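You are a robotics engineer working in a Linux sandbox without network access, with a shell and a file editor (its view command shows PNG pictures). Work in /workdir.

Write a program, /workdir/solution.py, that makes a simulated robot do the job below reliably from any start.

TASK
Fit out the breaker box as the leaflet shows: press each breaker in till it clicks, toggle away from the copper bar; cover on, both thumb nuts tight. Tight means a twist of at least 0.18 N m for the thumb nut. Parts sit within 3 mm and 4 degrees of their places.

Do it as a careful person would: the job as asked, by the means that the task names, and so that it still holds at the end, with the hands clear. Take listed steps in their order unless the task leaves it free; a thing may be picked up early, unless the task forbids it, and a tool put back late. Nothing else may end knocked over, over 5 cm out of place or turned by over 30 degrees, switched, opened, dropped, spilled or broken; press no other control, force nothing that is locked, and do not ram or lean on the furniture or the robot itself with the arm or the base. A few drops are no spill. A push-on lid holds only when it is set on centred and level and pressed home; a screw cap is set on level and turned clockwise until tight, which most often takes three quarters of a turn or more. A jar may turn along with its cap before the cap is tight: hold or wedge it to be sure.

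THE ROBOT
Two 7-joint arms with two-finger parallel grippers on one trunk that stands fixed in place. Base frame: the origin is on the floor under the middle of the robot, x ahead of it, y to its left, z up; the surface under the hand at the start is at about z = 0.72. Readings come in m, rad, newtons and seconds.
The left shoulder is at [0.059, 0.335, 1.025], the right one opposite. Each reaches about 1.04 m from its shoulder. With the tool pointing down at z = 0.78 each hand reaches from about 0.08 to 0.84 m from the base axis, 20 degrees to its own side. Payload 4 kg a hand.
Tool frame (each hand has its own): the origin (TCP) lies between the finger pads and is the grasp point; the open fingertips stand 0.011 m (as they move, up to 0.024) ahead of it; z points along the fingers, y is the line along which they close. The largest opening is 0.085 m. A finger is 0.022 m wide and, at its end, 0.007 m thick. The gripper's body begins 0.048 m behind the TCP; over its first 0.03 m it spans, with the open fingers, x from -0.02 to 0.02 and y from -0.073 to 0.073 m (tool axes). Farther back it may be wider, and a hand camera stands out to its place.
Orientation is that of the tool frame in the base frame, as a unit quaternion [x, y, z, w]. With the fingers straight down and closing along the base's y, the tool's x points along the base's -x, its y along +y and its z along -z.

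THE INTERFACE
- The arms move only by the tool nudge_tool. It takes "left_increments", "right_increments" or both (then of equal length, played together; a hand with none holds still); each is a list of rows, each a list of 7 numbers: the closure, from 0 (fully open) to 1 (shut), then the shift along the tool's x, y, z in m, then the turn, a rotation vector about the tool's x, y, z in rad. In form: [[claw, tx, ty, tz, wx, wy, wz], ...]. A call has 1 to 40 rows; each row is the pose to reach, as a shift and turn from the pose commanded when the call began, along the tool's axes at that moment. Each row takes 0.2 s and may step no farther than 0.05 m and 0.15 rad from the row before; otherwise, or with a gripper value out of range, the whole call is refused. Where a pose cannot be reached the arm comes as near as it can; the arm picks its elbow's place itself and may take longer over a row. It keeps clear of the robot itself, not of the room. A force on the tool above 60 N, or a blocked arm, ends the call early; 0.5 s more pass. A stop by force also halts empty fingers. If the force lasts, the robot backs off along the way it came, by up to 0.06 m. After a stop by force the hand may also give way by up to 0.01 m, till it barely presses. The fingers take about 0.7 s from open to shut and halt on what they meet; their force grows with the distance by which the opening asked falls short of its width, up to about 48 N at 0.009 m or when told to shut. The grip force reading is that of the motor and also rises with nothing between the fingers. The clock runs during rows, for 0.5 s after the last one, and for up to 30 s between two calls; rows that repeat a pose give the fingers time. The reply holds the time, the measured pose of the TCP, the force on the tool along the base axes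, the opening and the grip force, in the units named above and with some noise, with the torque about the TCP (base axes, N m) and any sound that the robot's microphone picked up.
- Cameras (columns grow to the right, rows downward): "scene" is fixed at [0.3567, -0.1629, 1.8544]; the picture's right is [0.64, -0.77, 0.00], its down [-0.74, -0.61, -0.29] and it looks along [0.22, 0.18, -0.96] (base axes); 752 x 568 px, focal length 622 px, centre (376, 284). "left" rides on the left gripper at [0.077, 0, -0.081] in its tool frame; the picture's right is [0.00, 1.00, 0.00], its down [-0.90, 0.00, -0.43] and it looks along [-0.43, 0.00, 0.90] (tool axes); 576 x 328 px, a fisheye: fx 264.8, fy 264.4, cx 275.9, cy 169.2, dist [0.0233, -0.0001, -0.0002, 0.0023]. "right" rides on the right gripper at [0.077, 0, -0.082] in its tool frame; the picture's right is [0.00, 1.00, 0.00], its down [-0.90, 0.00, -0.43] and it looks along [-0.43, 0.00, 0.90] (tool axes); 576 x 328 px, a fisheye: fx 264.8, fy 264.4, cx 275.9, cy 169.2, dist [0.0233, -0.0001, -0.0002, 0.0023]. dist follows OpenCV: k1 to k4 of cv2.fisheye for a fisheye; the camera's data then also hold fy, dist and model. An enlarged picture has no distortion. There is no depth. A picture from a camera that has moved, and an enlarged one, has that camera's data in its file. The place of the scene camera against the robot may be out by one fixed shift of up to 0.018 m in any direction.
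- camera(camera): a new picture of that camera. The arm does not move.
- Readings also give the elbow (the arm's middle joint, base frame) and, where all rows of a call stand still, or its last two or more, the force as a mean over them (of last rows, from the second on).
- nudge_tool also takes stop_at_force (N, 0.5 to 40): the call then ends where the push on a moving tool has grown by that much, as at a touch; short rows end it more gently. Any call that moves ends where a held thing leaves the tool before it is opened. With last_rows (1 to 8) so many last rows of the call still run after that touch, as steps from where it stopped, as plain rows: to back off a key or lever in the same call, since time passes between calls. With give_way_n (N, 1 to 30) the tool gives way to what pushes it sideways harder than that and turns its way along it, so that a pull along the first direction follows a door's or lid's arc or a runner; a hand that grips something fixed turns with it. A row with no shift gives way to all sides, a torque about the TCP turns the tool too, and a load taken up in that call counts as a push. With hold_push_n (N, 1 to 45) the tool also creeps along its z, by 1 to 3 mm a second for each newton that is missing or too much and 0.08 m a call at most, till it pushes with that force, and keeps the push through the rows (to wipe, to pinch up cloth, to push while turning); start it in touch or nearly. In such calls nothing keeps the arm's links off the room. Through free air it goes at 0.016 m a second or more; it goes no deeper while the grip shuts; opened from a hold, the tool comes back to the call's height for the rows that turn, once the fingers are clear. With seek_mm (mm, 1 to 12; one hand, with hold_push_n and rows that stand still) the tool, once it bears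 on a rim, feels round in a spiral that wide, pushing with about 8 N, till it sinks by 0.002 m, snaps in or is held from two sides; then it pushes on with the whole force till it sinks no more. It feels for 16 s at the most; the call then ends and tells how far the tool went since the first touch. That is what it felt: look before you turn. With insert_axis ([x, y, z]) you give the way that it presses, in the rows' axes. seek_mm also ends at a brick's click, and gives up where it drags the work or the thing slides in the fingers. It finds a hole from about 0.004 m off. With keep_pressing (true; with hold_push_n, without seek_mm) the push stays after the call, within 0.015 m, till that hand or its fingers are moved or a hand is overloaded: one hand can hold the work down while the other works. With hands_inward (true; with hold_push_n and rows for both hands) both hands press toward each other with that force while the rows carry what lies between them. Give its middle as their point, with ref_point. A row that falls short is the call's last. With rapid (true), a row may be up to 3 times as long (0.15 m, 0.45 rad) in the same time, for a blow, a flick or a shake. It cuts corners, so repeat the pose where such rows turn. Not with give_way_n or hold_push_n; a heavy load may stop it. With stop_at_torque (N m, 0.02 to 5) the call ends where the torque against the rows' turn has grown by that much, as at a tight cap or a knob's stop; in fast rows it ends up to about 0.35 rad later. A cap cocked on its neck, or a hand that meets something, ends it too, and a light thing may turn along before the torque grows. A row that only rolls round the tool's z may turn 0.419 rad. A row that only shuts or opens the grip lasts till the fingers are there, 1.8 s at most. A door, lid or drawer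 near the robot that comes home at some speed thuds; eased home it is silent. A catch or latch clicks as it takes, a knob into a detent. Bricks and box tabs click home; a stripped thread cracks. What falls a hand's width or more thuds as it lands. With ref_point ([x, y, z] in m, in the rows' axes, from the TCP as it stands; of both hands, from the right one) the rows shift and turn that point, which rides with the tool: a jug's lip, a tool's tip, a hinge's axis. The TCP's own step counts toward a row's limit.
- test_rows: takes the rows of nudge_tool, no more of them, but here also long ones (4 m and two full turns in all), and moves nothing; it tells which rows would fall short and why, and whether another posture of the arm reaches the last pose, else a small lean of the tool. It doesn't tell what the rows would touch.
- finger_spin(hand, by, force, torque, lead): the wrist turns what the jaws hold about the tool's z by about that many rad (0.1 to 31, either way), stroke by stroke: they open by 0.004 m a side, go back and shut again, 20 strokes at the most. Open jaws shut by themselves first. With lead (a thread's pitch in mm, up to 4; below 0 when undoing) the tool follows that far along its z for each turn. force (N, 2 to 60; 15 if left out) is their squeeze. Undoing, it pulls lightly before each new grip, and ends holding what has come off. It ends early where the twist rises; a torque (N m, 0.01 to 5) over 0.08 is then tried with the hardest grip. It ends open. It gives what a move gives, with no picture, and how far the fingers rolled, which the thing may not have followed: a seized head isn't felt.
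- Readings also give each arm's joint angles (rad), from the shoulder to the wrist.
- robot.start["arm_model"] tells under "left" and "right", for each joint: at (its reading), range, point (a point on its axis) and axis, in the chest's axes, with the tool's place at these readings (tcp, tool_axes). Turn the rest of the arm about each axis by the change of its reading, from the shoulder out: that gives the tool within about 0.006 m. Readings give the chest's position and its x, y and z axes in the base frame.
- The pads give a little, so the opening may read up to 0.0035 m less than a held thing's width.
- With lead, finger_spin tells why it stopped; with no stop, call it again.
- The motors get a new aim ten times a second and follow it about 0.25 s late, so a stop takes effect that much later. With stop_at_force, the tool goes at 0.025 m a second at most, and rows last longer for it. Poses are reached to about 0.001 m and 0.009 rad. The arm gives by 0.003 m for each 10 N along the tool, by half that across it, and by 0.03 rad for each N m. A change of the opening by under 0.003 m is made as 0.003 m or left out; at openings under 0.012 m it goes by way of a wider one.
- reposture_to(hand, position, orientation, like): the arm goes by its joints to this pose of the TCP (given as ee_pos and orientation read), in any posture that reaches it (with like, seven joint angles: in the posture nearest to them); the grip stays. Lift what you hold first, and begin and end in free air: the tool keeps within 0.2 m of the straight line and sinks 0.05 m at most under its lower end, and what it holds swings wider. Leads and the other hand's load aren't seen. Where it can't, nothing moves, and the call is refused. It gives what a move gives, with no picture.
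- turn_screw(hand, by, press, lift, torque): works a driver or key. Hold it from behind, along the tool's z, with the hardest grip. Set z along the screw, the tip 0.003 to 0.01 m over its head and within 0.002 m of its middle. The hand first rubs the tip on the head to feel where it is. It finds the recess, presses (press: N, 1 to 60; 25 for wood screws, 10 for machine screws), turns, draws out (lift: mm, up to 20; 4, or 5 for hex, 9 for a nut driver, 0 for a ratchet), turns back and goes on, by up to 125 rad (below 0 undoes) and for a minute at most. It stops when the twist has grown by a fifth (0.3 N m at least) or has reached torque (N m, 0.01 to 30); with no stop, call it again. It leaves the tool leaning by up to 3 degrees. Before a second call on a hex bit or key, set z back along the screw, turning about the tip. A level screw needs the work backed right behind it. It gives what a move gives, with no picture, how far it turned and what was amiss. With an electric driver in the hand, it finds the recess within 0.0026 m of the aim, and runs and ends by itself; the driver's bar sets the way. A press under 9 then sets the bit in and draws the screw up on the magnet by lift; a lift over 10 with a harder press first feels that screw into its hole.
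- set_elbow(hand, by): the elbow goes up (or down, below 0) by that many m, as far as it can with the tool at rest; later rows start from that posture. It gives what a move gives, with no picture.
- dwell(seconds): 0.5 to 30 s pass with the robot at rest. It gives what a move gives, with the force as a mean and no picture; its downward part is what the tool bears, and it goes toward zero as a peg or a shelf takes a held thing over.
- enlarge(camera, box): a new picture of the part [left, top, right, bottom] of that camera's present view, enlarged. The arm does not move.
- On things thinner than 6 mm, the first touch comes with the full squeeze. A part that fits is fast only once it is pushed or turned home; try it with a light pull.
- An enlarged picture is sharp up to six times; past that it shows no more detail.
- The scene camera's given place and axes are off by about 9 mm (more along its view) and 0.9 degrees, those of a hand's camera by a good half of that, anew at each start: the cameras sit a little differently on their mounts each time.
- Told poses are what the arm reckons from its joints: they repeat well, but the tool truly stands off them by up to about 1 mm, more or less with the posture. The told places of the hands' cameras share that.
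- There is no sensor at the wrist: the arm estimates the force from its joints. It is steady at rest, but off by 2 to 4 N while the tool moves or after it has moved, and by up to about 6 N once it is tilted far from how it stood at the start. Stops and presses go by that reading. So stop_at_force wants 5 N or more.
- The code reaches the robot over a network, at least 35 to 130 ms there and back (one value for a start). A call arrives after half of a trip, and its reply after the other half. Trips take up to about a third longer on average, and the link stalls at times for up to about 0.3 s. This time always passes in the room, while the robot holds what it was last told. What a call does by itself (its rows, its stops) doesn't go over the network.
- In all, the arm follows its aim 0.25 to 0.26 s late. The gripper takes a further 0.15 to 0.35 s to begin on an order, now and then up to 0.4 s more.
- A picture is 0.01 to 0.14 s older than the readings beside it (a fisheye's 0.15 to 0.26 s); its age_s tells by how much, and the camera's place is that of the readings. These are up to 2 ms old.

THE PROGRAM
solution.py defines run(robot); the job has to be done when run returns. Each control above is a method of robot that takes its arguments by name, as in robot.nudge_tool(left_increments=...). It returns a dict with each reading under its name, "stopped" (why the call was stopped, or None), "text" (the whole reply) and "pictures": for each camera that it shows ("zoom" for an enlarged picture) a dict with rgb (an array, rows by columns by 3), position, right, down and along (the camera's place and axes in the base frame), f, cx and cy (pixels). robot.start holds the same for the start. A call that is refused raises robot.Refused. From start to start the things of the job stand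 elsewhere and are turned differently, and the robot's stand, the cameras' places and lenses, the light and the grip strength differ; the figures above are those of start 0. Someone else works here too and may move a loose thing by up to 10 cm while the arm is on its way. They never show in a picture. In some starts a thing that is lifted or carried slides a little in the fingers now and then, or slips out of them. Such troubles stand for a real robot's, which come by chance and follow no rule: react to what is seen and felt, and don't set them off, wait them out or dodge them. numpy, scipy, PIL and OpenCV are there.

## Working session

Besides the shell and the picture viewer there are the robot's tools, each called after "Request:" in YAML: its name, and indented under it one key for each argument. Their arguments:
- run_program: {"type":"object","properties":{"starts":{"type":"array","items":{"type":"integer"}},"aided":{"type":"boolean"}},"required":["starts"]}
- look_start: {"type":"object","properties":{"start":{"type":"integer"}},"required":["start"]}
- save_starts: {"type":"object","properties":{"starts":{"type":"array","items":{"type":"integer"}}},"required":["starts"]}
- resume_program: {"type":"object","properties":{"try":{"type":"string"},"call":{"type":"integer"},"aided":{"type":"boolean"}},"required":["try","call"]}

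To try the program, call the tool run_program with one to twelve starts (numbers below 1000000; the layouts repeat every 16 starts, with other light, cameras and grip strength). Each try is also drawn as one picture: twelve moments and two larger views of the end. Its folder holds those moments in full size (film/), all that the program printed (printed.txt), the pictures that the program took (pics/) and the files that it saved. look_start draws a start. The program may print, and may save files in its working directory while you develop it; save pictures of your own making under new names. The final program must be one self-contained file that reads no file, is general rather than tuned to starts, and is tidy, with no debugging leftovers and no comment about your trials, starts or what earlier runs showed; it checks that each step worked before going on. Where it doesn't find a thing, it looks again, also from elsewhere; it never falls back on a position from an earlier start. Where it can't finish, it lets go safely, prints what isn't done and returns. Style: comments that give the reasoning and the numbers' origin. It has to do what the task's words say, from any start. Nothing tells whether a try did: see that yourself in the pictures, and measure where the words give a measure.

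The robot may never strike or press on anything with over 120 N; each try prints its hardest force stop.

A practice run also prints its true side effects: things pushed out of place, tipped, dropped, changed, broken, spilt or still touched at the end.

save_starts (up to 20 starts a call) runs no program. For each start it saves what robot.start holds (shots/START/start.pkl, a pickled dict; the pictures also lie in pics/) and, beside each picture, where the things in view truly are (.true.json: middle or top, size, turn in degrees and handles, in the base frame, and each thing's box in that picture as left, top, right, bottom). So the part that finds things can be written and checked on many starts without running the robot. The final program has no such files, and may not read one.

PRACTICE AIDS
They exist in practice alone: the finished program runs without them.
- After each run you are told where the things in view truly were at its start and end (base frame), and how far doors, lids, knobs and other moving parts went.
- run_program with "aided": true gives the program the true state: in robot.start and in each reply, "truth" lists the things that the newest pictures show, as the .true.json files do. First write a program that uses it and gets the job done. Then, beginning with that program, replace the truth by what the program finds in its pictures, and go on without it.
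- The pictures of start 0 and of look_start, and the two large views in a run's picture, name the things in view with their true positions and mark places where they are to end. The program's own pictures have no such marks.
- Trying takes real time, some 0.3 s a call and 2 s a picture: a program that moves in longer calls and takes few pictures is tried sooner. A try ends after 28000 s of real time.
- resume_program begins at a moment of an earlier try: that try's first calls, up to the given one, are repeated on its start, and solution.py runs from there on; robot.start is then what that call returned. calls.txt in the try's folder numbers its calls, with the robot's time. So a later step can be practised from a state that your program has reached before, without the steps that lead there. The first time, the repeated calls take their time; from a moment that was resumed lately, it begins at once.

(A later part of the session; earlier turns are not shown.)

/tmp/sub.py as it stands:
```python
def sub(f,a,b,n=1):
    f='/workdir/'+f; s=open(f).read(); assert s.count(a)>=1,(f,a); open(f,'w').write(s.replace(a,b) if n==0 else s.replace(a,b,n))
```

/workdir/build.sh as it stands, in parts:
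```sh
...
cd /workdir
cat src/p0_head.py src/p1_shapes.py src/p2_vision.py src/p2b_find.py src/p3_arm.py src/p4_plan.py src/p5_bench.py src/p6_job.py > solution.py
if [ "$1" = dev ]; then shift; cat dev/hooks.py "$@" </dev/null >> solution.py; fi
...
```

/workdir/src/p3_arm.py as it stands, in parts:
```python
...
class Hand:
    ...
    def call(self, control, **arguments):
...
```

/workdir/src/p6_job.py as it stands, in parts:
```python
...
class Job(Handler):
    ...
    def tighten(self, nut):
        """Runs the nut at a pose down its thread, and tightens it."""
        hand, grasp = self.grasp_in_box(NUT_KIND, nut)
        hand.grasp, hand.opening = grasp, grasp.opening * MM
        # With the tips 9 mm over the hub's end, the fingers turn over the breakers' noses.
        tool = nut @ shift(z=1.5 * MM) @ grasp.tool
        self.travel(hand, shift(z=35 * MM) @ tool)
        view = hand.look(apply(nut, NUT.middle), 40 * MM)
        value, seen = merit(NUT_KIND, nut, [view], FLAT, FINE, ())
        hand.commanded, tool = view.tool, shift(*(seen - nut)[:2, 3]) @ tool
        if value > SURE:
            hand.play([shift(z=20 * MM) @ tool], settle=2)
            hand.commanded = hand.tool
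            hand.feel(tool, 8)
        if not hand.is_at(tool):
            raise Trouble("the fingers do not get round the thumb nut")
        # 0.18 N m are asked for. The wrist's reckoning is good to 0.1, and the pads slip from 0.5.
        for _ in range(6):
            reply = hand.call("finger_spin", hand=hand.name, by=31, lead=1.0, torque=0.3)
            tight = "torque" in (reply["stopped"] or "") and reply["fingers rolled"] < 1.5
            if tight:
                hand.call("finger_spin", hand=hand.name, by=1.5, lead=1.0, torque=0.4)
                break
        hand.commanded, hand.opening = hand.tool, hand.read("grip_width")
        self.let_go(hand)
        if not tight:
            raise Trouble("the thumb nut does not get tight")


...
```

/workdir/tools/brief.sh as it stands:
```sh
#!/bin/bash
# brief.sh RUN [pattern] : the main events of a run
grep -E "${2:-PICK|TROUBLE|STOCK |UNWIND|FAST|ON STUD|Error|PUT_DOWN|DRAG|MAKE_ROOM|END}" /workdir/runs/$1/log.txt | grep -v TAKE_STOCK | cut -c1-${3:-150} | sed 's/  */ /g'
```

```bash
cd /workdir && for r in runs/034_* runs/039_* runs/040_*; do echo -n "$(basename $r): "; grep "finger " $r/log.txt | python3 -c "
import sys,re
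out=[]
for l in sys.stdin:
    h=l.split('finger ')[1][0]; t=re.search(r\"'torque': ([\d.]+)\",l).group(1); ro=re.search(r\"rolled': ([-\d.]+)\",l).group(1)
    z=re.search(r'p \[ *[-\d.]+ +[-\d.]+ +([-\d.]+)',l).group(1)
    s='T' if 'rose to' in l else ('N' if 'nothing' in l else '')
    out.append(f'{float(ro):.1f}{s}@{float(z)-800:.0f}'+('|' if t=='0.4' else ''))
print(' '.join(out))
"; done; grep -n "gripper_force\|grip_force\|gripper force" runs/040_start64/calls.txt | head -3; sed -n 1,5p runs/040_start64/calls.txt | cut -c1-200
```

```text
034_start48: 14.3@37 12.6@36 8.8T@35 0.0T@35 0.0T@35| 16.8@38 12.6@37 6.5T@37 0.0T@38 0.0T@38|
034_start49: 15.2@38 12.6@37 7.9T@36 0.0T@36 0.0T@36| 14.1@37 12.6@36 9.7T@34 0.0T@34 1.0T@34|
034_start50: 14.7@34 15.5@32 5.6T@32 0.0T@32 0.0T@32| 18.0@39 12.7@38 5.2T@38 0.0T@38 0.0T@38|
034_start51: 16.2@37 12.6@36 7.0T@36 0.0T@36 1.5@36| 16.9@38 12.6@36 6.5T@34 0.0T@34 0.0T@34|
039_start52: 15.2@37 12.6@35 7.9T@34 0.0T@34 1.5@33| 16.9@38 12.6@36 6.5T@37 0.0T@37 1.5@37|
039_start53: 14.7@36 12.6@33 8.3T@31 0.0T@31 0.0T@31| 17.6@36 12.6@34 5.6T@34 0.0T@34 0.0T@34|
039_start54: 14.3@37 12.6@35 8.9T@34 0.0T@34 0.0T@34| 14.1@38 12.6@38 8.8T@37 0.0T@37 0.0T@37|
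039_start55: 15.2@36 12.4@35 8.3T@35 0.0T@35 0.0T@35| 16.8@38 12.7@37 6.5T@36 0.0T@37 0.0T@37|
039_start56: 15.2@37 12.6@35 7.9T@35 0.4T@35 0.0T@35| 16.9@38 12.6@37 6.5T@36 0.0T@36 1.1T@37|
039_start57: 15.2@38 12.4@37 8.3T@37 0.0T@38 0.0T@38| 16.6@39 12.6@36 6.5T@35 0.0T@35 1.5@35|
039_start58: 14.3@36 15.7@33 5.8T@33 0.0T@33 0.0T@33| 14.1@38 15.7@36 5.6T@35 0.0T@36 0.1T@35|
039_start59: 14.3@38 12.6@37 8.8T@36 0.0T@36 0.0T@37| 16.8@38 12.6@37 6.5T@37 0.0T@37 0.0T@37|
040_start60: 13.8@39 12.6@38 9.7T@36 0.0T@36 0.0T@36| 14.1@37 12.6@36 8.7T@34 0.0T@34 0.0T@34|
040_start61: 14.3@38 15.7@36 5.6T@35 0.0T@35 0.0T@35| 14.1@37 12.6@34 8.8T@33 0.0T@33 0.0T@33|
040_start62: 14.7@38 12.6@37 8.7T@37 0.0T@37 0.0T@37| 14.0@37 12.6@34 8.8T@34 0.0T@34 0.0T@34|
040_start63: 14.8@38 12.4@38 8.7T@36 0.0T@36 0.0T@36| 17.1@38 12.6@37 6.3T@36 0.0T@36 0.0T@36|
040_start64: 14.5@39 15.5@37 5.6T@36 0.0T@37 0.0T@37| 16.8@40 12.6@40 0.0N@44 0.0N@44 0.0N@44 0.0N@44 6.5T@35 3.0T@35 3.0T@35 0.0T@35 1.5@35|
040_start65: 15.2@36 12.6@35 7.9T@33 0.0T@33 0.0T@33| 14.1@37 12.6@35 8.8T@33 0.0T@33 0.0T@32|
040_start66: 16.8@39 15.5@37 3.4T@37 0.3T@37 0.0T@37| 18.0@40 15.9@38 2.1T@38 0.0T@38 0.0T@38|
040_start67: 16.2@37 15.7@35 3.8T@34 0.0T@34 0.0T@34| 16.9@38 12.6@35 6.5T@34 0.0T@34 1.0T@34|
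040_start68: 15.2@37 12.6@34 7.9T@33 0.0T@34 0.0T@34| 15.4@38 12.6@36 7.9T@35 0.0T@35 0.0T@35|
040_start69: 14.8@36 12.4@34 8.7T@32 0.0T@32 0.0T@32| 14.0@38 12.6@36 8.8T@35 0.0T@35 1.5@35|
040_start70: 14.3@38 12.6@37 8.9T@36 0.0T@37 0.4T@37| 14.1@37 15.7@35 5.6T@34 0.0T@34 0.0T@34|
040_start71: 14.5@38 15.7@36 5.6T@36 0.0T@37 0.0T@37| 16.2@39 15.9@37 3.8T@36 1.2T@36 0.0T@36|
1 0.1 s enlarge
2 0.3 s enlarge
3 5.3 s nudge_tool
4 7.8 s nudge_tool
5 7.9 s enlarge
```

```bash
cd /workdir && tools/brief.sh 040_start61 "PICK|TROUBLE|STOCK|DRAG|MAKE_ROOM|confirm thumb" 220 | tail -22; echo; tools/brief.sh 040_start68 "PICK|TROUBLE|DRAG|MAKE_ROOM" 200 | head -30
```

```text
 591.8 PICK right ground-fault breaker [384.8 69.8 756.9] tilt 0 width 40 final True fwd [ 0. 0. -1.] tooltilt 0
 637.0 PICK right single breaker [458.2 203.2 739.6] tilt 103 width 74 final False fwd [-1. -0. -0.] tooltilt 13
 662.4 PICK left single breaker [384.8 69.8 731.8] tilt 90 width 40 final False fwd [-0.8 -0. -0.6] tooltilt 35
 696.1 PICK right single breaker [384.9 -50.2 756.9] tilt 0 width 40 final True fwd [ 0. 0. -1.] tooltilt 0
 739.2 PICK left single breaker [799.6 177.8 745.3] tilt 90 width 74 final False fwd [-0.9 0. 0.3] tooltilt 20
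 772.4 PICK left single breaker [384.9 9.8 731.8] tilt 90 width 40 final False fwd [-0.8 -0. -0.6] tooltilt 35
 800.0 PICK right single breaker [ 385. -110.2 756.9] tilt 0 width 40 final True fwd [ 0. 0. -1.] tooltilt 0
 846.9 PICK right cover [ 595.6 -409.8 753.8] tilt 0 width 12 final True fwd [ 0. 0. -1.] tooltilt 0
 875.1 PICK right thumb nut [ 750.3 -222.6 740.2] tilt 0 width 26 final True fwd [ 0. 0. -1.] tooltilt 0
 887.6 confirm thumb nut True 0.97 67 [0.97, 1.0] [ 0.9 -0.7 0. 0. 0. 0.2]
 1155.0 confirm thumb nut True 0.68 58 [0.9, 0.85] [-5.5 0.9 -2.3 -6.8 0. -4.7]
 1155.0 MAKE_ROOM 115.3
 1155.0 TROUBLE in make_room ('no hand gets at the thumb nut',) [ 812.7 -385.9 728.4]
 1171.5 confirm thumb nut True 0.92 64 [0.92, 0.81] [ 1.3 0.8 -0.3 4.2 -6. -10.4]
 1171.5 STOCK [('thu', [811, -387, 732], 55)] missing []
 1188.0 confirm thumb nut True 0.94 63 [0.94, 0.72] [ 0.5 -0.9 0.3 -5.6 5. -0.2]
 1188.0 PICK right thumb nut [ 810.6 -387. 733.6] tilt 50 width 26 final False fwd [-0.9 -0. -0.3] tooltilt 20
 1197.0 confirm thumb nut True 0.99 80 [0.99, 0.95] [ 0.3 -0.5 -0.2 -0.2 -4.8 -0.1]
 1218.6 PICK left thumb nut [384.8 129.8 733.4] tilt 90 width 26 final False fwd [-0.7 -0. -0.7] tooltilt 45
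 1233.9 confirm thumb nut True 0.88 37 [0.87, 0.88] [ 0. 1.1 1.8 0.1 -0. -0. ]
 1254.6 PICK right thumb nut [384.8 69.8 728.2] tilt 0 width 26 final True fwd [ 0. 0. -1.] tooltilt 0
 1270.0 confirm thumb nut True 0.97 67 [0.97, 0.97] [-4.1 0.5 0.2 -0. 0. 0.2]

 139.7 PICK left double breaker [486.8 416.3 756.6] tilt 90 width 74 final False fwd [-0.7 -0. -0.7] tooltilt 45
 182.0 TROUBLE in mind_load ('the double breaker slipped in the left hand',) [387.5 -51. 794.1]
 184.6 TROUBLE in mind_load ('the double breaker slipped in the left hand',) [388. -48.9 812.2]
 199.9 PICK left double breaker [410.6 -5.4 757.1] tilt 0 width 40 final True fwd [ 0. 0. -1.] tooltilt 0
 227.2 TROUBLE in mind_load ('the double breaker slipped in the left hand',) [411.4 -5.7 793. ]
 242.7 PICK left double breaker [410.3 -5.5 757.7] tilt 0 width 40 final True fwd [ 0. 0. -1.] tooltilt 0
 261.8 TROUBLE in grip ('the grip on the double breaker is 0 mm wide',) [409.2 -5.6 757.2]
 271.5 PICK left double breaker [332.4 -30.5 756.9] tilt 0 width 40 final True fwd [ 0. 0. -1.] tooltilt 0
 313.5 PICK right ground-fault breaker [450.7 288.2 739. ] tilt 101 width 74 final False fwd [-0.8 -0. -0.6] tooltilt 46
 348.8 TROUBLE in mind_load ('the ground-fault breaker slipped in the right hand',) [ 378.9 -193.4 788.9]
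 371.6 TROUBLE in set_aside ('the ground-fault breaker touched down too early',) [384.8 -10.4 756.7]
 379.0 PICK left ground-fault breaker [381.6 -16.2 757.5] tilt 0 width 40 final True fwd [ 0. 0. -1.] tooltilt 0
 423.1 PICK left single breaker [465.5 190. 741.7] tilt 81 width 40 final False fwd [-0.6 -0. -0.8] tooltilt 47
 457.4 PICK left single breaker [384.7 -70.4 756.7] tilt 0 width 40 final True fwd [ 0. 0. -1.] tooltilt 0
 495.9 PICK left single breaker [660.8 337.7 744.3] tilt 90 width 74 final False fwd [-0.6 -0. -0.8] tooltilt 55
 525.9 PICK left single breaker [384.8 -10.4 756.7] tilt 0 width 40 final True fwd [ 0. 0. -1.] tooltilt 0
 567.8 PICK left ground-fault breaker [785.9 282.6 745.2] tilt 90 width 74 final False fwd [-0.9 0. 0.3] tooltilt 20
 598.2 PICK right ground-fault breaker [384.7 -70.4 731.6] tilt 90 width 40 final False fwd [-0.8 -0. -0.6] tooltilt 35
 631.6 PICK right ground-fault breaker [384.9 49.6 756.7] tilt 0 width 40 final True fwd [ 0. 0. -1.] tooltilt 0
 666.0 PICK left single breaker [613.8 426. 744.2] tilt 90 width 74 final False fwd [-1. -0. -0.] tooltilt 0
 697.8 PICK right single breaker [ 384.5 -130.4 731.6] tilt 90 width 40 final False fwd [-0.8 -0. -0.6] tooltilt 35
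 734.4 PICK right single breaker [385. 109.6 756.7] tilt 0 width 40 final True fwd [ 0. 0. -1.] tooltilt 0
 771.8 PICK left single breaker [778. 364.7 745.1] tilt 90 width 40 final False fwd [-1. -0. -0.] tooltilt 0
 799.1 TROUBLE in mind_load ('the single breaker slipped in the left hand',) [ 386.2 -131. 758.5]
 812.4 PICK right single breaker [ 384.9 -132.2 732.2] tilt 90 width 40 final False fwd [-0.8 -0. -0.6] tooltilt 35
 845.6 PICK right single breaker [385. 109.6 756.7] tilt 0 width 40 final True fwd [ 0. 0. -1.] tooltilt 0
 882.9 PICK right cover [ 595.2 -310.4 752.9] tilt 0 width 12 final True fwd [ 0. 0. -1.] tooltilt 0
 907.4 PICK right thumb nut [ 715.8 -259.6 740. ] tilt 0 width 26 final False fwd [ 0.3 0.2 -0.9] tooltilt 20
 937.9 PICK left thumb nut [384.7 -70.4 728. ] tilt 0 width 26 final True fwd [ 0. 0. -1.] tooltilt 0
 967.0 TROUBLE in mind_load ('the thumb nut slipped in the left hand',) [422.7 -22.9 782.2]
```

```bash
cd /workdir && cat src/p5_bench.py
```

```text
# ---------------------------------------------------------------------------- the bench

# How far a thing may be off where it was last seen, and where it is taken to lie flat.
SLIGHT = [3 * MM] * 3 + [4 * DEG] * 3
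FLAT = [3 * MM, 3 * MM, 1 * MM, 0.05 * DEG, 0.05 * DEG, 3 * DEG]
ON_STUD = [1.5 * MM, 1.5 * MM, 4 * MM, 0.05 * DEG, 0.05 * DEG, 0.05 * DEG]
SHOVED = [15 * MM, 15 * MM, 0.02 * MM, 0.01 * DEG, 0.01 * DEG, 10 * DEG]
FINE = (5, 4, 3, 2, 1.5, 1, 1)


class Bench:
    """What is known of the things on the table, and the moves and looks that keep it true."""

    def __init__(self, robot):
        readings = {key: value for key, value in robot.start.items() if key != "pictures"}
        self.hands = [Hand(robot, name, readings) for name in ("left", "right")]
        self.table = 0.72                  # as told, till the box has been measured
        self.box = self.board = None
        self.fixed, self.loose = [], []
        self.fitted = 0                    # how many of the kit's parts have become one with the box
        self.overlooked = 0                # how many parts the last full search did not find
        self.doubt = 0                     # how often the latest trouble has come before
        self.chance = np.random.default_rng(0)

    def doubted(self, costs):
        """When a trouble repeats itself, chance gets a say, so that another way is tried."""
        return costs + self.chance.uniform(0, 0.6 * self.doubt, np.shape(costs))

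    def note(self, fitted):
        """Takes so many of the kit's parts to be in their places."""
        self.fitted, rest = fitted, KIT[len(ROW):fitted]
        self.box.shape = box_shape([kind.slots for kind in ROW[:fitted]],
                                   COVER_KIND in rest, (-1, 1)[:rest.count(NUT_KIND)])

    def things(self, but=None):
        return [thing for thing in self.fixed + self.loose if thing is not but]

    def screens(self, but=None):
        """The things that may hide another."""
        held = [hand.load for hand in self.hands if hand.load]
        return [thing for thing in self.things() + held if thing not in (but, self.board)]

    def terrain(self, but=None):
        return Terrain(self.things(but), self.table)

    # ------------------------------------------------------------------ moving

    @staticmethod
    def berth(hand):
        """Where a hand waits, out of the other's way."""
        return shift(0.41, 0.49 * hand.side, 1.02) @ turn(z=hand.side * np.pi / 2) @ FINGERS_DOWN

    def travel(self, hand, target):
        for other in self.hands:
            if other is not hand and gap(other.tool, self.berth(other))[0] > 0.03:
                self.move(other, self.berth(other))
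        self.move(hand, target)

    def move(self, hand, target):
        """Takes a hand over everything to a pose in free air."""
        joints = np.array(hand.read("joint angles"))
        if joints[1] < -0.2 or joints[5] < 0:          # shoulder or wrist bent the other way than planned
            self.unwind(hand)
        for attempt in range(3):
            way = self.way(hand, target)
            if way is not None:
                if way[0, 2, 3] > hand.commanded[2, 3] + 8 * MM:
                    hand.play([way[0]])    # a call of its own, so that the corner isn't cut
                reply = hand.play([*way[1:], target], settle=1, stride=0.035 if hand.load else 0.045)
                self.mind_load(hand, reply)
                if not reply["stopped"] and not hand.is_at(target):
                    hand.commanded = hand.tool
                    hand.play([target], settle=1)
                if hand.is_at(target):
                    return
            if attempt < 2:
                self.unwind(hand)
        raise Trouble(f"the {hand.name} hand does not get to {target[:3, 3].round(2)}")

    def way(self, hand, target):
        if hand.is_at(target, 15 * MM, 10 * DEG):
            return np.array([hand.commanded, target])
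        terrain, points = self.terrain(), hand_points(round(hand.read("grip_width") / MM), OPEN / MM)
        if hand.load:
            points = np.vstack([points, apply(hand.hold, hand.load.shape.skin)])
        ways = (lifted(way, terrain, points) for way in ways_to(hand, target))
        return next((way for way in ways if can_follow(hand, way)), None)

    def unwind(self, hand):
        """Takes a hand up, and the arm by its joints to an easy posture over the near side of the table.

        That is done in steps of 0.25 rad, as a wide swing of the tool may be refused.
        """
        hand.commanded = hand.tool
        hand.play([shift(z=max(self.table + 0.24 - hand.tool[2, 3], 0)) @ hand.tool])
        now = np.array(hand.read("joint angles"))
        easy = hand.kinematics.solve([pose((0.52, 0.3 * hand.side, 1.03), self.berth(hand)[:3, :3])])[0][0]
        postures = np.linspace(now, easy, int(np.abs(easy - now).max() / 0.25) + 2)[1:]
        for joints, tool in zip(postures, hand.kinematics.forward(postures)[0]):
            with suppress(Trouble):        # the next step may be granted all the same
                hand.call("reposture_to", hand=hand.name, like=joints.tolist(),
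                          position=np.maximum(tool[:3, 3], (-1, -1, self.table + 0.22)).tolist(),
                          orientation=Rotation.from_matrix(tool[:3, :3]).as_quat().tolist())
        hand.commanded = hand.tool
        self.mind_load(hand, hand.readings)

    def mind_load(self, hand, reply):
        """Keeps the held thing's pose up to date, and notices when the fingers have lost their grip."""
        thing = hand.load
        if thing:
            thing.pose = hand.tool @ hand.hold
            if ("left the tool" in (reply["stopped"] or "")
                    or hand.read("grip_width") < (hand.grasp.width - 6) * MM):
                if hand.set_opening(0) < 2 * MM:
                    hand.load = None
                raise Trouble(f"the {thing.kind.name} slipped in the {hand.name} hand", thing.middle)

    # ------------------------------------------------------------------ looking

    def look_at(self, point, distance, radius=1.0, hands=None, earlier=(), slant=0.0):
        """Takes a picture of a point from a pose that is easy to get to.

        The line of sight slants from the upright by about the given angle, and differs
        from those of the earlier views. The point lies 10 degrees over the camera's axis,
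        well clear of the fingers.
        """
        sight, terrain, options = np.array([0, -np.sin(10 * DEG), np.cos(10 * DEG)]), self.terrain(), []
        for hand in hands or [hand for hand in self.hands if not hand.load]:
            back = shift(*-apply(hand.lens, distance * sight))
            tools = np.array([shift(*point) @ turn(z=yaw) @ FINGERS_DOWN @ turn(roll * DEG, pitch * DEG) @ back
                              for yaw in np.arange(12) * 30 * DEG
                              for roll, pitch in product((-25, -12, 0, 12, 25), (-15, 0, 15))])
            lines = (tools @ hand.lens)[:, :3, :3] @ sight
            costs = hand.kinematics.solve(tools)[1] + 4 * np.abs(np.arccos(-lines[:, 2].clip(-1, 1)) - slant)
            costs += [2 * length + 0.4 * angle for length, angle in (gap(hand.commanded, tool) for tool in tools)]
            for view in earlier:
                costs += 6 * ramp(lines @ unit(point - view.camera[:3, 3]), np.cos(35 * DEG), 1)
            costs[terrain.headroom(tools, hand_points(OPEN / MM))[-1] < 15 * MM] = np.inf
            costs = self.doubted(costs)
            options.append((costs.min(), hand, tools[costs.argmin()]))
        cost, hand, tool = min(options, key=lambda option: option[0])
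        if not np.isfinite(cost):
            return []
        hand.opening = OPEN
        self.travel(hand, tool)
        return [hand.look(point, radius)]

    def find_box(self):
        """Finds the box, and sets both cameras right by it."""
        for hand in self.hands:
            if hand.read("grip_width") < OPEN - 1 * MM:
                hand.set_opening(OPEN)
            views, trials = [hand.look()], []
            for x, y in product((-6 * MM, 0, 6 * MM), repeat=2):
                hand.mount = shift(x, y)
                trials.append((calibrate(hand, views, None, (6, 6, 4, 2, 1, 1), [1] * 6)[1], hand.mount))
            hand.mount = max(trials, key=lambda trial: trial[0])[1]
        views = [hand.first_view for hand in self.hands]
        for y in (None, 0.0, 0.25, -0.25, 0.45, -0.45):
            if y is not None:
                views = self.look_at(np.array([0.58, y, self.table]), 0.36)
            found = find(BOX_KIND, views, (0.6, 0), (0.3, 0.6), self.table + 12 * MM) if views else []
            if found:
                break
        else:
            raise Trouble("the box is nowhere to be seen")
        self.box = found[0]
        self.fixed = [self.box]
        self.box.pose[2, 3] = np.mean([self.tune_camera(hand) for hand in self.hands[::-1]])
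        self.table = self.box.pose[2, 3] - 12 * MM

    def tune_camera(self, hand):
        """Looks at the box with the hand turned three ways, for the camera's mount and colour cast.

        Gives the height of the box's base.
        """
        for _ in range(3):
            views = []
            for yaw in hand.side * np.array([0, 80, 150]) * DEG:
                # Drawn toward the hand's own side, the nearest of these poses that it reaches.
                centre = turn(z=yaw)[:3, 0] * -0.02 + self.box.middle * [1, 1, 0] + [0, 0, self.table + 0.24]
                tools = [shift(*centre + back * np.array([-1, 0.6 * hand.side, 0])) @ turn(z=yaw) @ FINGERS_DOWN
                         for back in np.arange(0, 0.16, 0.02)]
                reached = np.flatnonzero(np.isfinite(hand.kinematics.solve(tools)[1]))
                if len(reached):
                    self.travel(hand, tools[reached[0]])
                    views.append(hand.look())
            mount = hand.mount
            found = find(BOX_KIND, views[-1:], self.box.middle, (0.14, 0.14), self.box.pose[2, 3])
            start = levelled((found or [self.box])[0].pose)
            place, support = calibrate(hand, views, start, (6, 5, 3, 2, 1.5, 1.5, 1.5),
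                                       [0.01, 0.01, 0.01, 1e-5, 1e-5, 0.05])
            self.box.pose = place
            if min(fit(BOX, place, [view], FLAT, (1.5,))[1] for view in views) > 0.6:
                break
            hand.mount = mount             # the views disagree: the box may have been moved between them
        else:
            raise Trouble(f"the {hand.name} camera's pictures of the box don't agree")
        # The box's tabs are a neutral grey.
        tabs = apply(place, lattice((-142, -120, 120, 142), (-9, 9), (BOX_TOP,)))
        grey = np.median(np.vstack([view.sample(view.rgb, view.project(tabs))[view.shows(tabs)]
                                    for view in views]), axis=0)
        hand.balance = np.float32(grey.mean() / grey)
        return place[2, 3]

    def sweep(self, again=0):
        """Pictures of the whole board and the table round it; with again, from other sides."""
        frame, views = (self.board or self.box).pose, []
        for along in np.arange(0.45, -0.5, -0.13) * (1 if self.hands[1].tool[1, 3] > -0.3 else -1):
            for across in ((0.03,), (-0.12, 0.14), (0.14, -0.12))[min(again, 2)]:
                point = apply(frame, (along, across, 0))
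                hand = self.hands[int(point[1] < 0)]
                views += self.look_at(point, 0.33 - 0.03 * again, hands=[hand], slant=15 * DEG * (again > 1))
        return views

    def find_fixtures(self, views):
        """The leaflet, and the board in front of it.

        The board's edges, wood on wood, rate as little as 0.3, so it is only looked for
        close to where the box and the leaflet put it.
        """
        def best(shape, guess, steps):
            fits = (fit(shape, guess @ shift(x, y), views, [0.02, 0.02, 1e-4, 1e-4, 1e-4, 0.03],
                        (18, 10, 5, 3, 2), self.screens()) for x, y in product(steps * 0.03, repeat=2))
            return Thing(None, max(fits, key=lambda pair: pair[1] - 2 * gap(guess, pair[0])[0])[0], shape)

        leaflet = best(LEAFLET, self.box.pose @ shift(0.04, 0.214, -12 * MM), np.arange(-3, 4))
        self.board = best(BOARD, leaflet.pose @ shift(y=-0.169), np.arange(-1, 2))
        self.fixed += [self.board, leaflet, Thing(None, self.board.pose, WALL)]

    def missing(self, *kinds):
        """How many parts of these kinds, or of any, are still to go in and not known."""
        known = [thing.kind for thing in self.loose + [hand.load for hand in self.hands if hand.load]]
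        return sum(KIT[self.fitted:].count(kind) - known.count(kind) for kind in kinds or set(KIT))

    def look_round(self, point, distance, radius=1.0, count=2, earlier=()):
        """The earlier pictures, and more of a point from other sides."""
        views = list(earlier)
        for _ in range(count):
            views += self.look_at(point, distance, radius, earlier=views, slant=20 * DEG * bool(views))
        return views

    def take_stock(self, near=None):
        """Makes sure that every part is known: looks round a point, then into the box, then over all the table."""
        if near is not None:
            point = np.r_[near[:2], self.table + 0.02]
            views = self.look_round(point, 0.3)
            self.update(views)
            for point, count in ((point, 1), (self.box.middle, 3)):
                if self.missing() > self.overlooked:
                    views = self.look_round(point, 0.27, count=count, earlier=views)
                    self.update(views, fallen=True)
        for again in range(3):
            if self.missing() <= self.overlooked:
                return
            views = self.sweep(again)
            if self.board is None:
                self.find_fixtures(views)
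            self.update(views, fallen=again == 2)
        self.overlooked = self.missing()

    def update(self, views, fallen=False):
        """Checks the known things against the views, and looks in them for those missing.

        With fallen, those are also looked for aslant, on other parts, on the box and in it.
        """
        if not views:
            return
        self.check_box(views)
        for thing in list(self.loose):
            if self.in_sight(thing, views) and not self.confirm(thing, views):
                self.loose.remove(thing)
        eyes, top = np.array([view.camera[:2, 3] for view in views]), apply(self.board.pose, TABLE_TOP)[:, :2]
        low, high = np.clip([eyes.min(axis=0) - 0.3, eyes.max(axis=0) + 0.3], top.min(axis=0), top.max(axis=0))
        for kind in dict.fromkeys(KIT):
            for search in self.searches(kind, views, (low + high) / 2, (high - low) / 2)[:None if fallen else 1]:
                for thing in search() if self.missing(kind) else ():
                    if self.missing(kind):
                        self.admit(thing, views)

    def searches(self, kind, views, centre, extent):
        """Ways to look for a kind of part: at rest on the table or the board, then wherever it may have fallen."""
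        def at(height, ways):
            places = guesses(kind, views, centre, extent, self.table + height * MM, self.screens(), ways)
            patience = kind.tries * (3 if ways is kind.leans else 1)
            return sift(kind, places, views, self.screens(), self.missing(kind), patience)

        def at_seat():
            place = self.box.pose @ SEATS[self.fitted] @ shift(z=3 * MM)
            return sift(kind, place[None], views, self.screens(), 1, 1) if KIT[self.fitted] is kind else []

        def anyhow():
            known = [thing.pose for thing in self.loose if thing.kind is kind]
            known += [self.box.pose @ seat for other, seat in zip(KIT[:self.fitted], SEATS) if other is kind]
            places = tumbled_guesses(kind, views, centre, extent, self.table, self.things(), self.screens(), known)
            return sift(kind, places, views, self.screens(), self.missing(kind), 250, 14)

        if kind is COVER_KIND:             # too flat to lie any way; it may lie on the box or lean on it
            return [partial(at, 20, kind.rests), at_seat, partial(at, 95, kind.rests),
                    partial(at, 6, kind.leans), partial(at, 75, kind.leans)]
        return [partial(at, 7, kind.rests), at_seat, anyhow]

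    def admit(self, thing, views):
        """Adds a thing to the known ones, if two pictures bear it out.

        What a single one shows may be something else, farther along its line of sight.
        """
        views = best_views(views, thing, self.screens())
        self.loose.append(thing)
        if len(views) < 2:
            views += self.look_round(thing.middle, 0.27, thing.shape.radius + 60 * MM)
        if len(views) < 2 or not self.confirm(thing, views):
            self.loose.remove(thing)

    def in_sight(self, thing, views):
        corners = apply(thing.pose, thing.shape.corners)
        return any(view.shows(corners, self.screens(thing)).mean() > 0.7 for view in views)

    def confirm(self, thing, views):
        """Fits a thing anew, if it is still about where it was."""
        kind, others = thing.kind, self.screens(thing)
        views = best_views(views, thing, others)
        if not views:
            return False
        value, place = merit(kind, thing.pose, views, SLIGHT, FINE, others)
        # A nut looks much the same in many poses, so it is always held against the others.
        if value < 0.8 or kind is NUT_KIND:
            low = apply(thing.pose, thing.shape.corners)[:, 2].min()
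            rivals = find(kind, views, thing.middle, [thing.shape.radius + 20 * MM] * 2, low, others)
            for rival_value, rival in ([merit(kind, thing.pose, views, ROUGH, (9, 6, 4, 2.5, 1.5, 1), others)]
                                       + [merit(kind, rival.pose, views, SLIGHT, FINE, others) for rival in rivals]):
                if rival_value > value + 0.04:
                    value, place = rival_value, rival
        if value < SURE:
            return False
        if kind is NUT_KIND:
            place = right_way_up(place, views[0])
            value = merit(kind, place, views, SLIGHT, (1,), others)[0]
        # One view tells little of height and tilt. So what may lie flat on the table or on
        # the board is taken to do so, unless that fits worse. A nut is too small to tell 10 degrees.
        lean, allowance = (13, 0.15) if kind is NUT_KIND else (8, 0.04)
        for rest in kind.rests:
            level = turn(*swing(place[:3, :3] @ rest[2, :3], (0, 0, 1)))
            if gap(level, np.eye(4))[1] < lean * DEG:
                flat = moved(place, to_vector(level), thing.shape.middle)
                low = apply(flat, thing.shape.corners)[:, 2].min()
                floor = min((self.table, self.table + 12 * MM), key=lambda z: abs(z - low))
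                flat = shift(z=(floor - low) * (abs(floor - low) < 4.5 * MM)) @ flat
                flat_value, flat = merit(kind, flat, views, FLAT, (3, 2, 1.5, 1), others)
                place = flat if flat_value > value - allowance else place
        thing.pose = place
        return True

    def check_box(self, views):
        """Fits the box anew where the views show enough of it. Tells whether its place is still known."""
        def shown(view, place):
            return len(view.visible_edges(box.shape, place, others))

        box, others = self.box, self.screens(self.box)
        views = sorted(views, key=lambda view: -shown(view, box.pose))[:3]
        if not views or shown(views[0], box.pose) < 60:
            return True
        place, support = fit(box.shape, box.pose, views, SHOVED, (4, 3, 2, 1.5, 1), others)
        if support < 0.55:                 # it has been shoved, by up to 10 cm and 30 degrees
            for x, y, yaw in sorted(product(range(-5, 6), range(-5, 6), range(-3, 4)), key=np.linalg.norm):
                guess = box.pose @ shift(x * 0.02, y * 0.02) @ turn(z=yaw * 10 * DEG)
                place, support = fit(box.shape, guess, views, SHOVED, (16, 10, 6, 3, 2, 1.5), others)
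                if support > 0.7 and shown(views[0], place) >= 60:
                    break
            else:
                return False
        # The rim's two edges lie 2.7 mm apart, and a fit may take the one for the other.
        for x, y in ((2.7, 0), (-2.7, 0), (0, 2.7), (0, -2.7)):
            other = fit(box.shape, place @ shift(x * MM, y * MM), views, SHOVED, (1.5, 1, 1), others)
            place, support = max((place, support), other, key=lambda pair: pair[1])
        box.pose = levelled(place)
        return True
```

```bash
cd /workdir && cat /tmp/sub.py; python3 - <<'E'
import sys; sys.path.insert(0,'/tmp')
from sub import sub
sub('src/p6_job.py','''        # 0.18 N m are asked for. The wrist's reckoning is good to 0.1, and the pads slip from 0.5.
        for _ in range(6):
            reply = hand.call("finger_spin", hand=hand.name, by=31, lead=1.0, torque=0.3)
            tight = "torque" in (reply["stopped"] or "") and reply["fingers rolled"] < 1.5
            if tight:
                hand.call("finger_spin", hand=hand.name, by=1.5, lead=1.0, torque=0.4)
                break
''','''        # 0.18 N m are asked for, and the wrist's reckoning is good to 0.1. The pads of a weak grip may
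        # slip before 0.3; where that keeps happening, a smaller margin has to do.
        torque = max(0.3 - 0.04 * self.doubt, 0.22)
        for _ in range(6):
            reply = hand.call("finger_spin", hand=hand.name, by=31, lead=1.0, torque=torque)
            tight = "torque" in (reply["stopped"] or "") and reply["fingers rolled"] < 1.5
            if tight:                      # one more pull, for good measure
                hand.call("finger_spin", hand=hand.name, by=1.5, lead=1.0, torque=0.4)
            if tight or "nothing" in (reply["stopped"] or ""):
                break
''')
E
sed -n 255,290p src/p6_job.py; cat src/p3_arm.py
```

```text
def sub(f,a,b,n=1):
    f='/workdir/'+f; s=open(f).read(); assert s.count(a)>=1,(f,a); open(f,'w').write(s.replace(a,b) if n==0 else s.replace(a,b,n))
        """
        thing = hand.load
        view = view or hand.look(apply(hand.tool @ hand.hold, thing.shape.middle), thing.shape.radius + 20 * MM)
        leeway = [4 * MM, 0.3 * MM, 4 * MM, (3 if thing.kind is COVER_KIND else 0.4) * DEG, 8 * DEG, 0.4 * DEG]
        pads, others = shift(z=fingertip(hand.grasp.width * MM) - 8 * MM), self.screens(thing)
        due = len(view.visible_edges(thing.shape, view.tool @ inverse(hand.grasp.tool), others))
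        best, hold = 0.45, None            # a white breaker that mirrors the wood rates only 0.55
        for slide in sorted(product((0, -11, 11, -24, 24, -42, 42), (0, -6, 6, -12, 12), (0, 6, -6, 12)),
                            key=np.linalg.norm):
            angle, x, z = slide
            guess = view.tool @ pads @ shift(x * MM, 0, z * MM) @ turn(y=angle * DEG) @ inverse(pads) @ hand.hold
            place, support = fit(thing.shape, guess, [view], leeway, (4, 3, 2, 1, 0.7, 0.7), others, view.tool[:3, :3])
            # A pose that shows few edges is easily borne out, and the longer a slide, the rarer.
            support *= min(len(view.visible_edges(thing.shape, place, others)) / max(due, 1), 1) ** 0.5
            support -= 0.003 * np.linalg.norm(slide)
            if support > best:
                best, hold = support, inverse(view.tool) @ place
            if best > (0.8 if any(slide) else 0.7):
                break
        if hold is not None:
            hand.hold, thing.pose = hold, view.tool @ hold
        return hold is not None

    def held_right(self, hand, goal):
        """Whether the hand holds its load as it has to go in, and reaches the goal with it."""
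        slide = to_vector(hand.hold @ hand.grasp.tool)
        # The pads take 21 mm of a cover's handle, 13 of a breaker's nose and 9 of a nut.
        sideways, down, lean = {COVER_KIND: (12, 10, 10), NUT_KIND: (2, 3.5, 4)}.get(hand.load.kind, (2.5, 6, 4))
        tool = goal @ inverse(hand.hold)
        return (hand.grasp.final
                and abs(slide[0]) < sideways * MM and slide[2] < down * MM and abs(slide[4]) < lean * DEG
                and np.isfinite(hand.kinematics.solve([tool, HOVER @ tool], any_roll=True)[1]).all())

    def set_aside(self, hand, places, values):
        """Sets the held thing down at the best of the places, and lets go."""
        thing, terrain, points = hand.load, self.terrain(), hand_points(hand.grasp.width, hand.grasp.opening)


# ---------------------------------------------------------------------------- the arms

OPEN = 0.085
# Elbow up, wrist bent downward. The arms mirror each other, so both take these angles.
EASY_POSTURE = np.array([0.0, 0.8, -0.3, 1.3, 0.1, 1.1, 0.0])
# Planned postures keep off the joints' ends, and off the stretched elbow and wrist. Nor do
# they bend the wrist upward, as the way there leads through the stretched one.
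JOINT_LOW = np.array([-2.0, 0.05, -2.0, 0.22, -1.5, 0.35, -2.85])
JOINT_HIGH = np.array([2.0, 1.60, 2.0, 2.35, 1.5, 1.92, 2.85])


class Kinematics:
    """The arm model of robot.start, for many postures at once."""

    def __init__(self, model, chest):
        self.at = np.array(model["at"])
        self.points = apply(chest, model["point"])
        self.axes = unit(np.array(model["axis"]) @ chest[:3, :3].T)
        self.tool = chest @ pose(model["tcp"], np.array(model["tool_axes"]).T)
        self.cross = np.array([np.cross(np.eye(3), axis) for axis in self.axes])
        self.sense = np.sign(self.axes[6] @ self.tool[:3, 2])      # of the last joint, about the tool's z

    def forward(self, joints):
        """Tool poses, with a point and the direction of each joint's axis."""
        count = len(joints)
        rotation, offset = np.tile(np.eye(3), (count, 1, 1)), np.zeros((count, 3))
        points, axes = np.empty((count, 7, 3)), np.empty((count, 7, 3))
        for j, cross in enumerate(self.cross):
            points[:, j] = rotation @ self.points[j] + offset
            axes[:, j] = rotation @ self.axes[j]
            angle = (joints[:, j] - self.at[j])[:, None, None]
            rotation = rotation @ (np.eye(3) + np.sin(angle) * cross
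                                   + (1 - np.cos(angle)) * (cross @ cross))
            offset = points[:, j] - rotation @ self.points[j]
        chain = np.tile(np.eye(4), (count, 1, 1))
        chain[:, :3, :3], chain[:, :3, 3] = rotation, offset
        return chain @ self.tool, points, axes

    def solve(self, targets, any_roll=False):
        """Postures for the tool poses, and what each costs (infinite: out of reach)."""
        targets = np.asarray(targets)
        joints = np.tile(EASY_POSTURE, (len(targets), 1))
        for step in range(45):
            tools, points, axes = self.forward(joints)
            # The last joint only rolls the tool, so it is set outright.
            relative = tools[:, :3, :3].transpose(0, 2, 1) @ targets[:, :3, :3]
            roll = np.arctan2(relative[:, 1, 0] - relative[:, 0, 1],
                              relative[:, 0, 0] + relative[:, 1, 1])
            miss = np.concatenate([targets[:, :3, 3] - tools[:, :3, 3],
                                   0.3 * (targets[:, :3, 2] - tools[:, :3, 2])], axis=1)
            if step == 44:
                break
            axes, points = axes[:, :6], points[:, :6]
            jacobian = np.concatenate([np.cross(axes, tools[:, None, :3, 3] - points),
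                                       0.3 * np.cross(axes, tools[:, None, :3, 2])], axis=2)
            ease = (0.15 if step < 30 else 0.0) * (EASY_POSTURE - joints)[:, :6]
            normal = jacobian @ jacobian.transpose(0, 2, 1) + 3e-4 * np.eye(6)
            left = miss - np.einsum("nji,nj->ni", jacobian, ease)
            change = ease + np.linalg.solve(normal, jacobian @ left[:, :, None])[:, :, 0]
            change *= np.minimum(1, 0.4 / np.maximum(np.abs(change).max(1, keepdims=True), 1e-9))
            joints[:, :6] = np.clip(joints[:, :6] + change, JOINT_LOW[:6], JOINT_HIGH[:6])
        joints[:, 6] = roll * self.sense
        # How far wrist or tool go over to the other side, where the other hand waits 0.49 m out.
        across = np.max(-np.sign(self.points[1, 1]) * np.c_[points[:, 5, 1], tools[:, 1, 3]], axis=1)
        reached = ((np.linalg.norm(miss, axis=1) < 1.0 * MM) & (across < 0.36)
                   & (any_roll | (np.abs(joints[:, 6]) < JOINT_HIGH[6]))
                   & (points[:, 3, 2] > 1.0)            # the elbow well over the table
                   & (points[:, 5, 0] > 0.22))          # the wrist clear of the trunk
        room = np.minimum(joints - JOINT_LOW, JOINT_HIGH - joints)
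        cost = (np.maximum(0.4 - room, 0).sum(axis=1) * 2 + 10 * np.maximum(across - 0.2, 0)
                + 0.15 * np.sum((joints - EASY_POSTURE)[:, :6] ** 2, axis=1))
        return joints, np.where(reached, cost, np.inf)


class Hand:
    """One arm with its gripper and camera. It keeps track of the commanded pose."""

    def __init__(self, robot, name, readings):
        self.robot, self.name, self.readings = robot, name, readings
        self.side = 1 if name == "left" else -1
        chest = pose(readings["chest position"], np.array(readings["chest axes"]).T)
        self.kinematics = Kinematics(robot.start["arm_model"][name], chest)
        self.commanded = self.tool
        self.opening = OPEN
        self.load = None                   # the thing held
        self.grasp = None                  # how it was taken
        self.hold = np.eye(4)              # its pose in the tool frame
        self.clicked = False               # whether a click was heard since this was reset
        self.lens = inverse(self.tool) @ told_camera(robot.start["pictures"][name])
        self.mount = np.eye(4)             # the camera's true pose within its told one
        self.balance = np.ones(3, np.float32)
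        self.first_view = View(robot.start["pictures"][name], self)

    def read(self, key):
        return self.readings[f"{self.name}_{key}"]

    @property
    def tool(self):
        return pose(self.read("ee_pos"), Rotation.from_quat(self.read("orientation")).as_matrix())

    def call(self, control, **arguments):
        try:
            reply = getattr(self.robot, control)(**arguments)
        except self.robot.Refused as refusal:
            raise Trouble(f"{control} was refused: {refusal}") from refusal
        self.readings.update({k: v for k, v in reply.items() if k != "pictures"})
        self.clicked |= "snap" in str(reply.get("heard"))
        return reply

    def look(self, point=None, radius=1.0):
        """An enlarged picture of what lies within the radius of a point, or of all ahead."""
        fisheye = self.first_view
        local = (0, 0, 1) if point is None else apply(inverse(self.tool @ self.lens @ self.mount), point)
        half = np.clip(fisheye.focal[0] * np.arctan2(radius, np.linalg.norm(local)), 30, 160)
        centre = np.clip(fisheye.pixels(np.array(local, float)), half, fisheye.size - half)
        box = [int(value) for value in (*(centre - half), *(centre + half))]
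        return View(self.call("enlarge", camera=self.name, box=box)["pictures"]["zoom"], self)

    def rows(self, poses, stride=0.045):
        """Rows through the poses, within 0.05 m and 0.15 rad of each other."""
        origin, rows, last = inverse(self.commanded), [], np.zeros(6)
        for target in poses:
            vector = to_vector(origin @ target)
            step = vector - last
            count = int(max(np.linalg.norm(step[:3]) / stride, np.linalg.norm(step[3:]) / 0.14)) + 1
            rows += [[1 - self.opening / OPEN, *(last + step * k / count).tolist()]
                     for k in range(1, count + 1)]
            last = vector
        return rows

    def play(self, poses, settle=0, stride=0.045, **options):
        """Goes through the poses, in as many calls as it takes, till a call is stopped."""
        poses = list(poses) + [poses[-1]] * settle
        while poses:
            count = 1                      # a rotation vector flips at pi: stay under that
            while (count < len(poses) and gap(self.commanded, poses[count])[1] < 2.4
                   and len(self.rows(poses[:count + 1], stride)) <= 40):
                count += 1
            reply = self.call("nudge_tool", **options,
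                              **{f"{self.name}_increments": self.rows(poses[:count], stride)})
            self.commanded, poses = poses[count - 1], poses[count:]
            if reply["stopped"] or not self.is_at(self.commanded, 6 * MM, 3 * DEG):
                self.commanded = self.tool
                break
        return reply

    def feel(self, target, force, slack=2.5 * MM):
        """Goes to a pose till it touches.

        The force is only reckoned, and now and then stops the tool in free air. So a stop
        that is more than the slack short of the pose counts only the third time.
        """
        for _ in range(3):
            reply = self.play([target], settle=1, stop_at_force=force)
            if self.is_at(target, slack) or "force" not in (reply["stopped"] or ""):
                break
        return reply

    def is_at(self, target, distance=2.5 * MM, angle=1.5 * DEG):
        return within(target, self.tool, distance, angle)

    def set_opening(self, opening):
        """Opens or shuts the fingers where the hand is, and tells their true opening."""
        self.opening = float(np.clip(opening, 0.0, OPEN))
        self.play([self.commanded], settle=2)
        return self.read("grip_width")
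```

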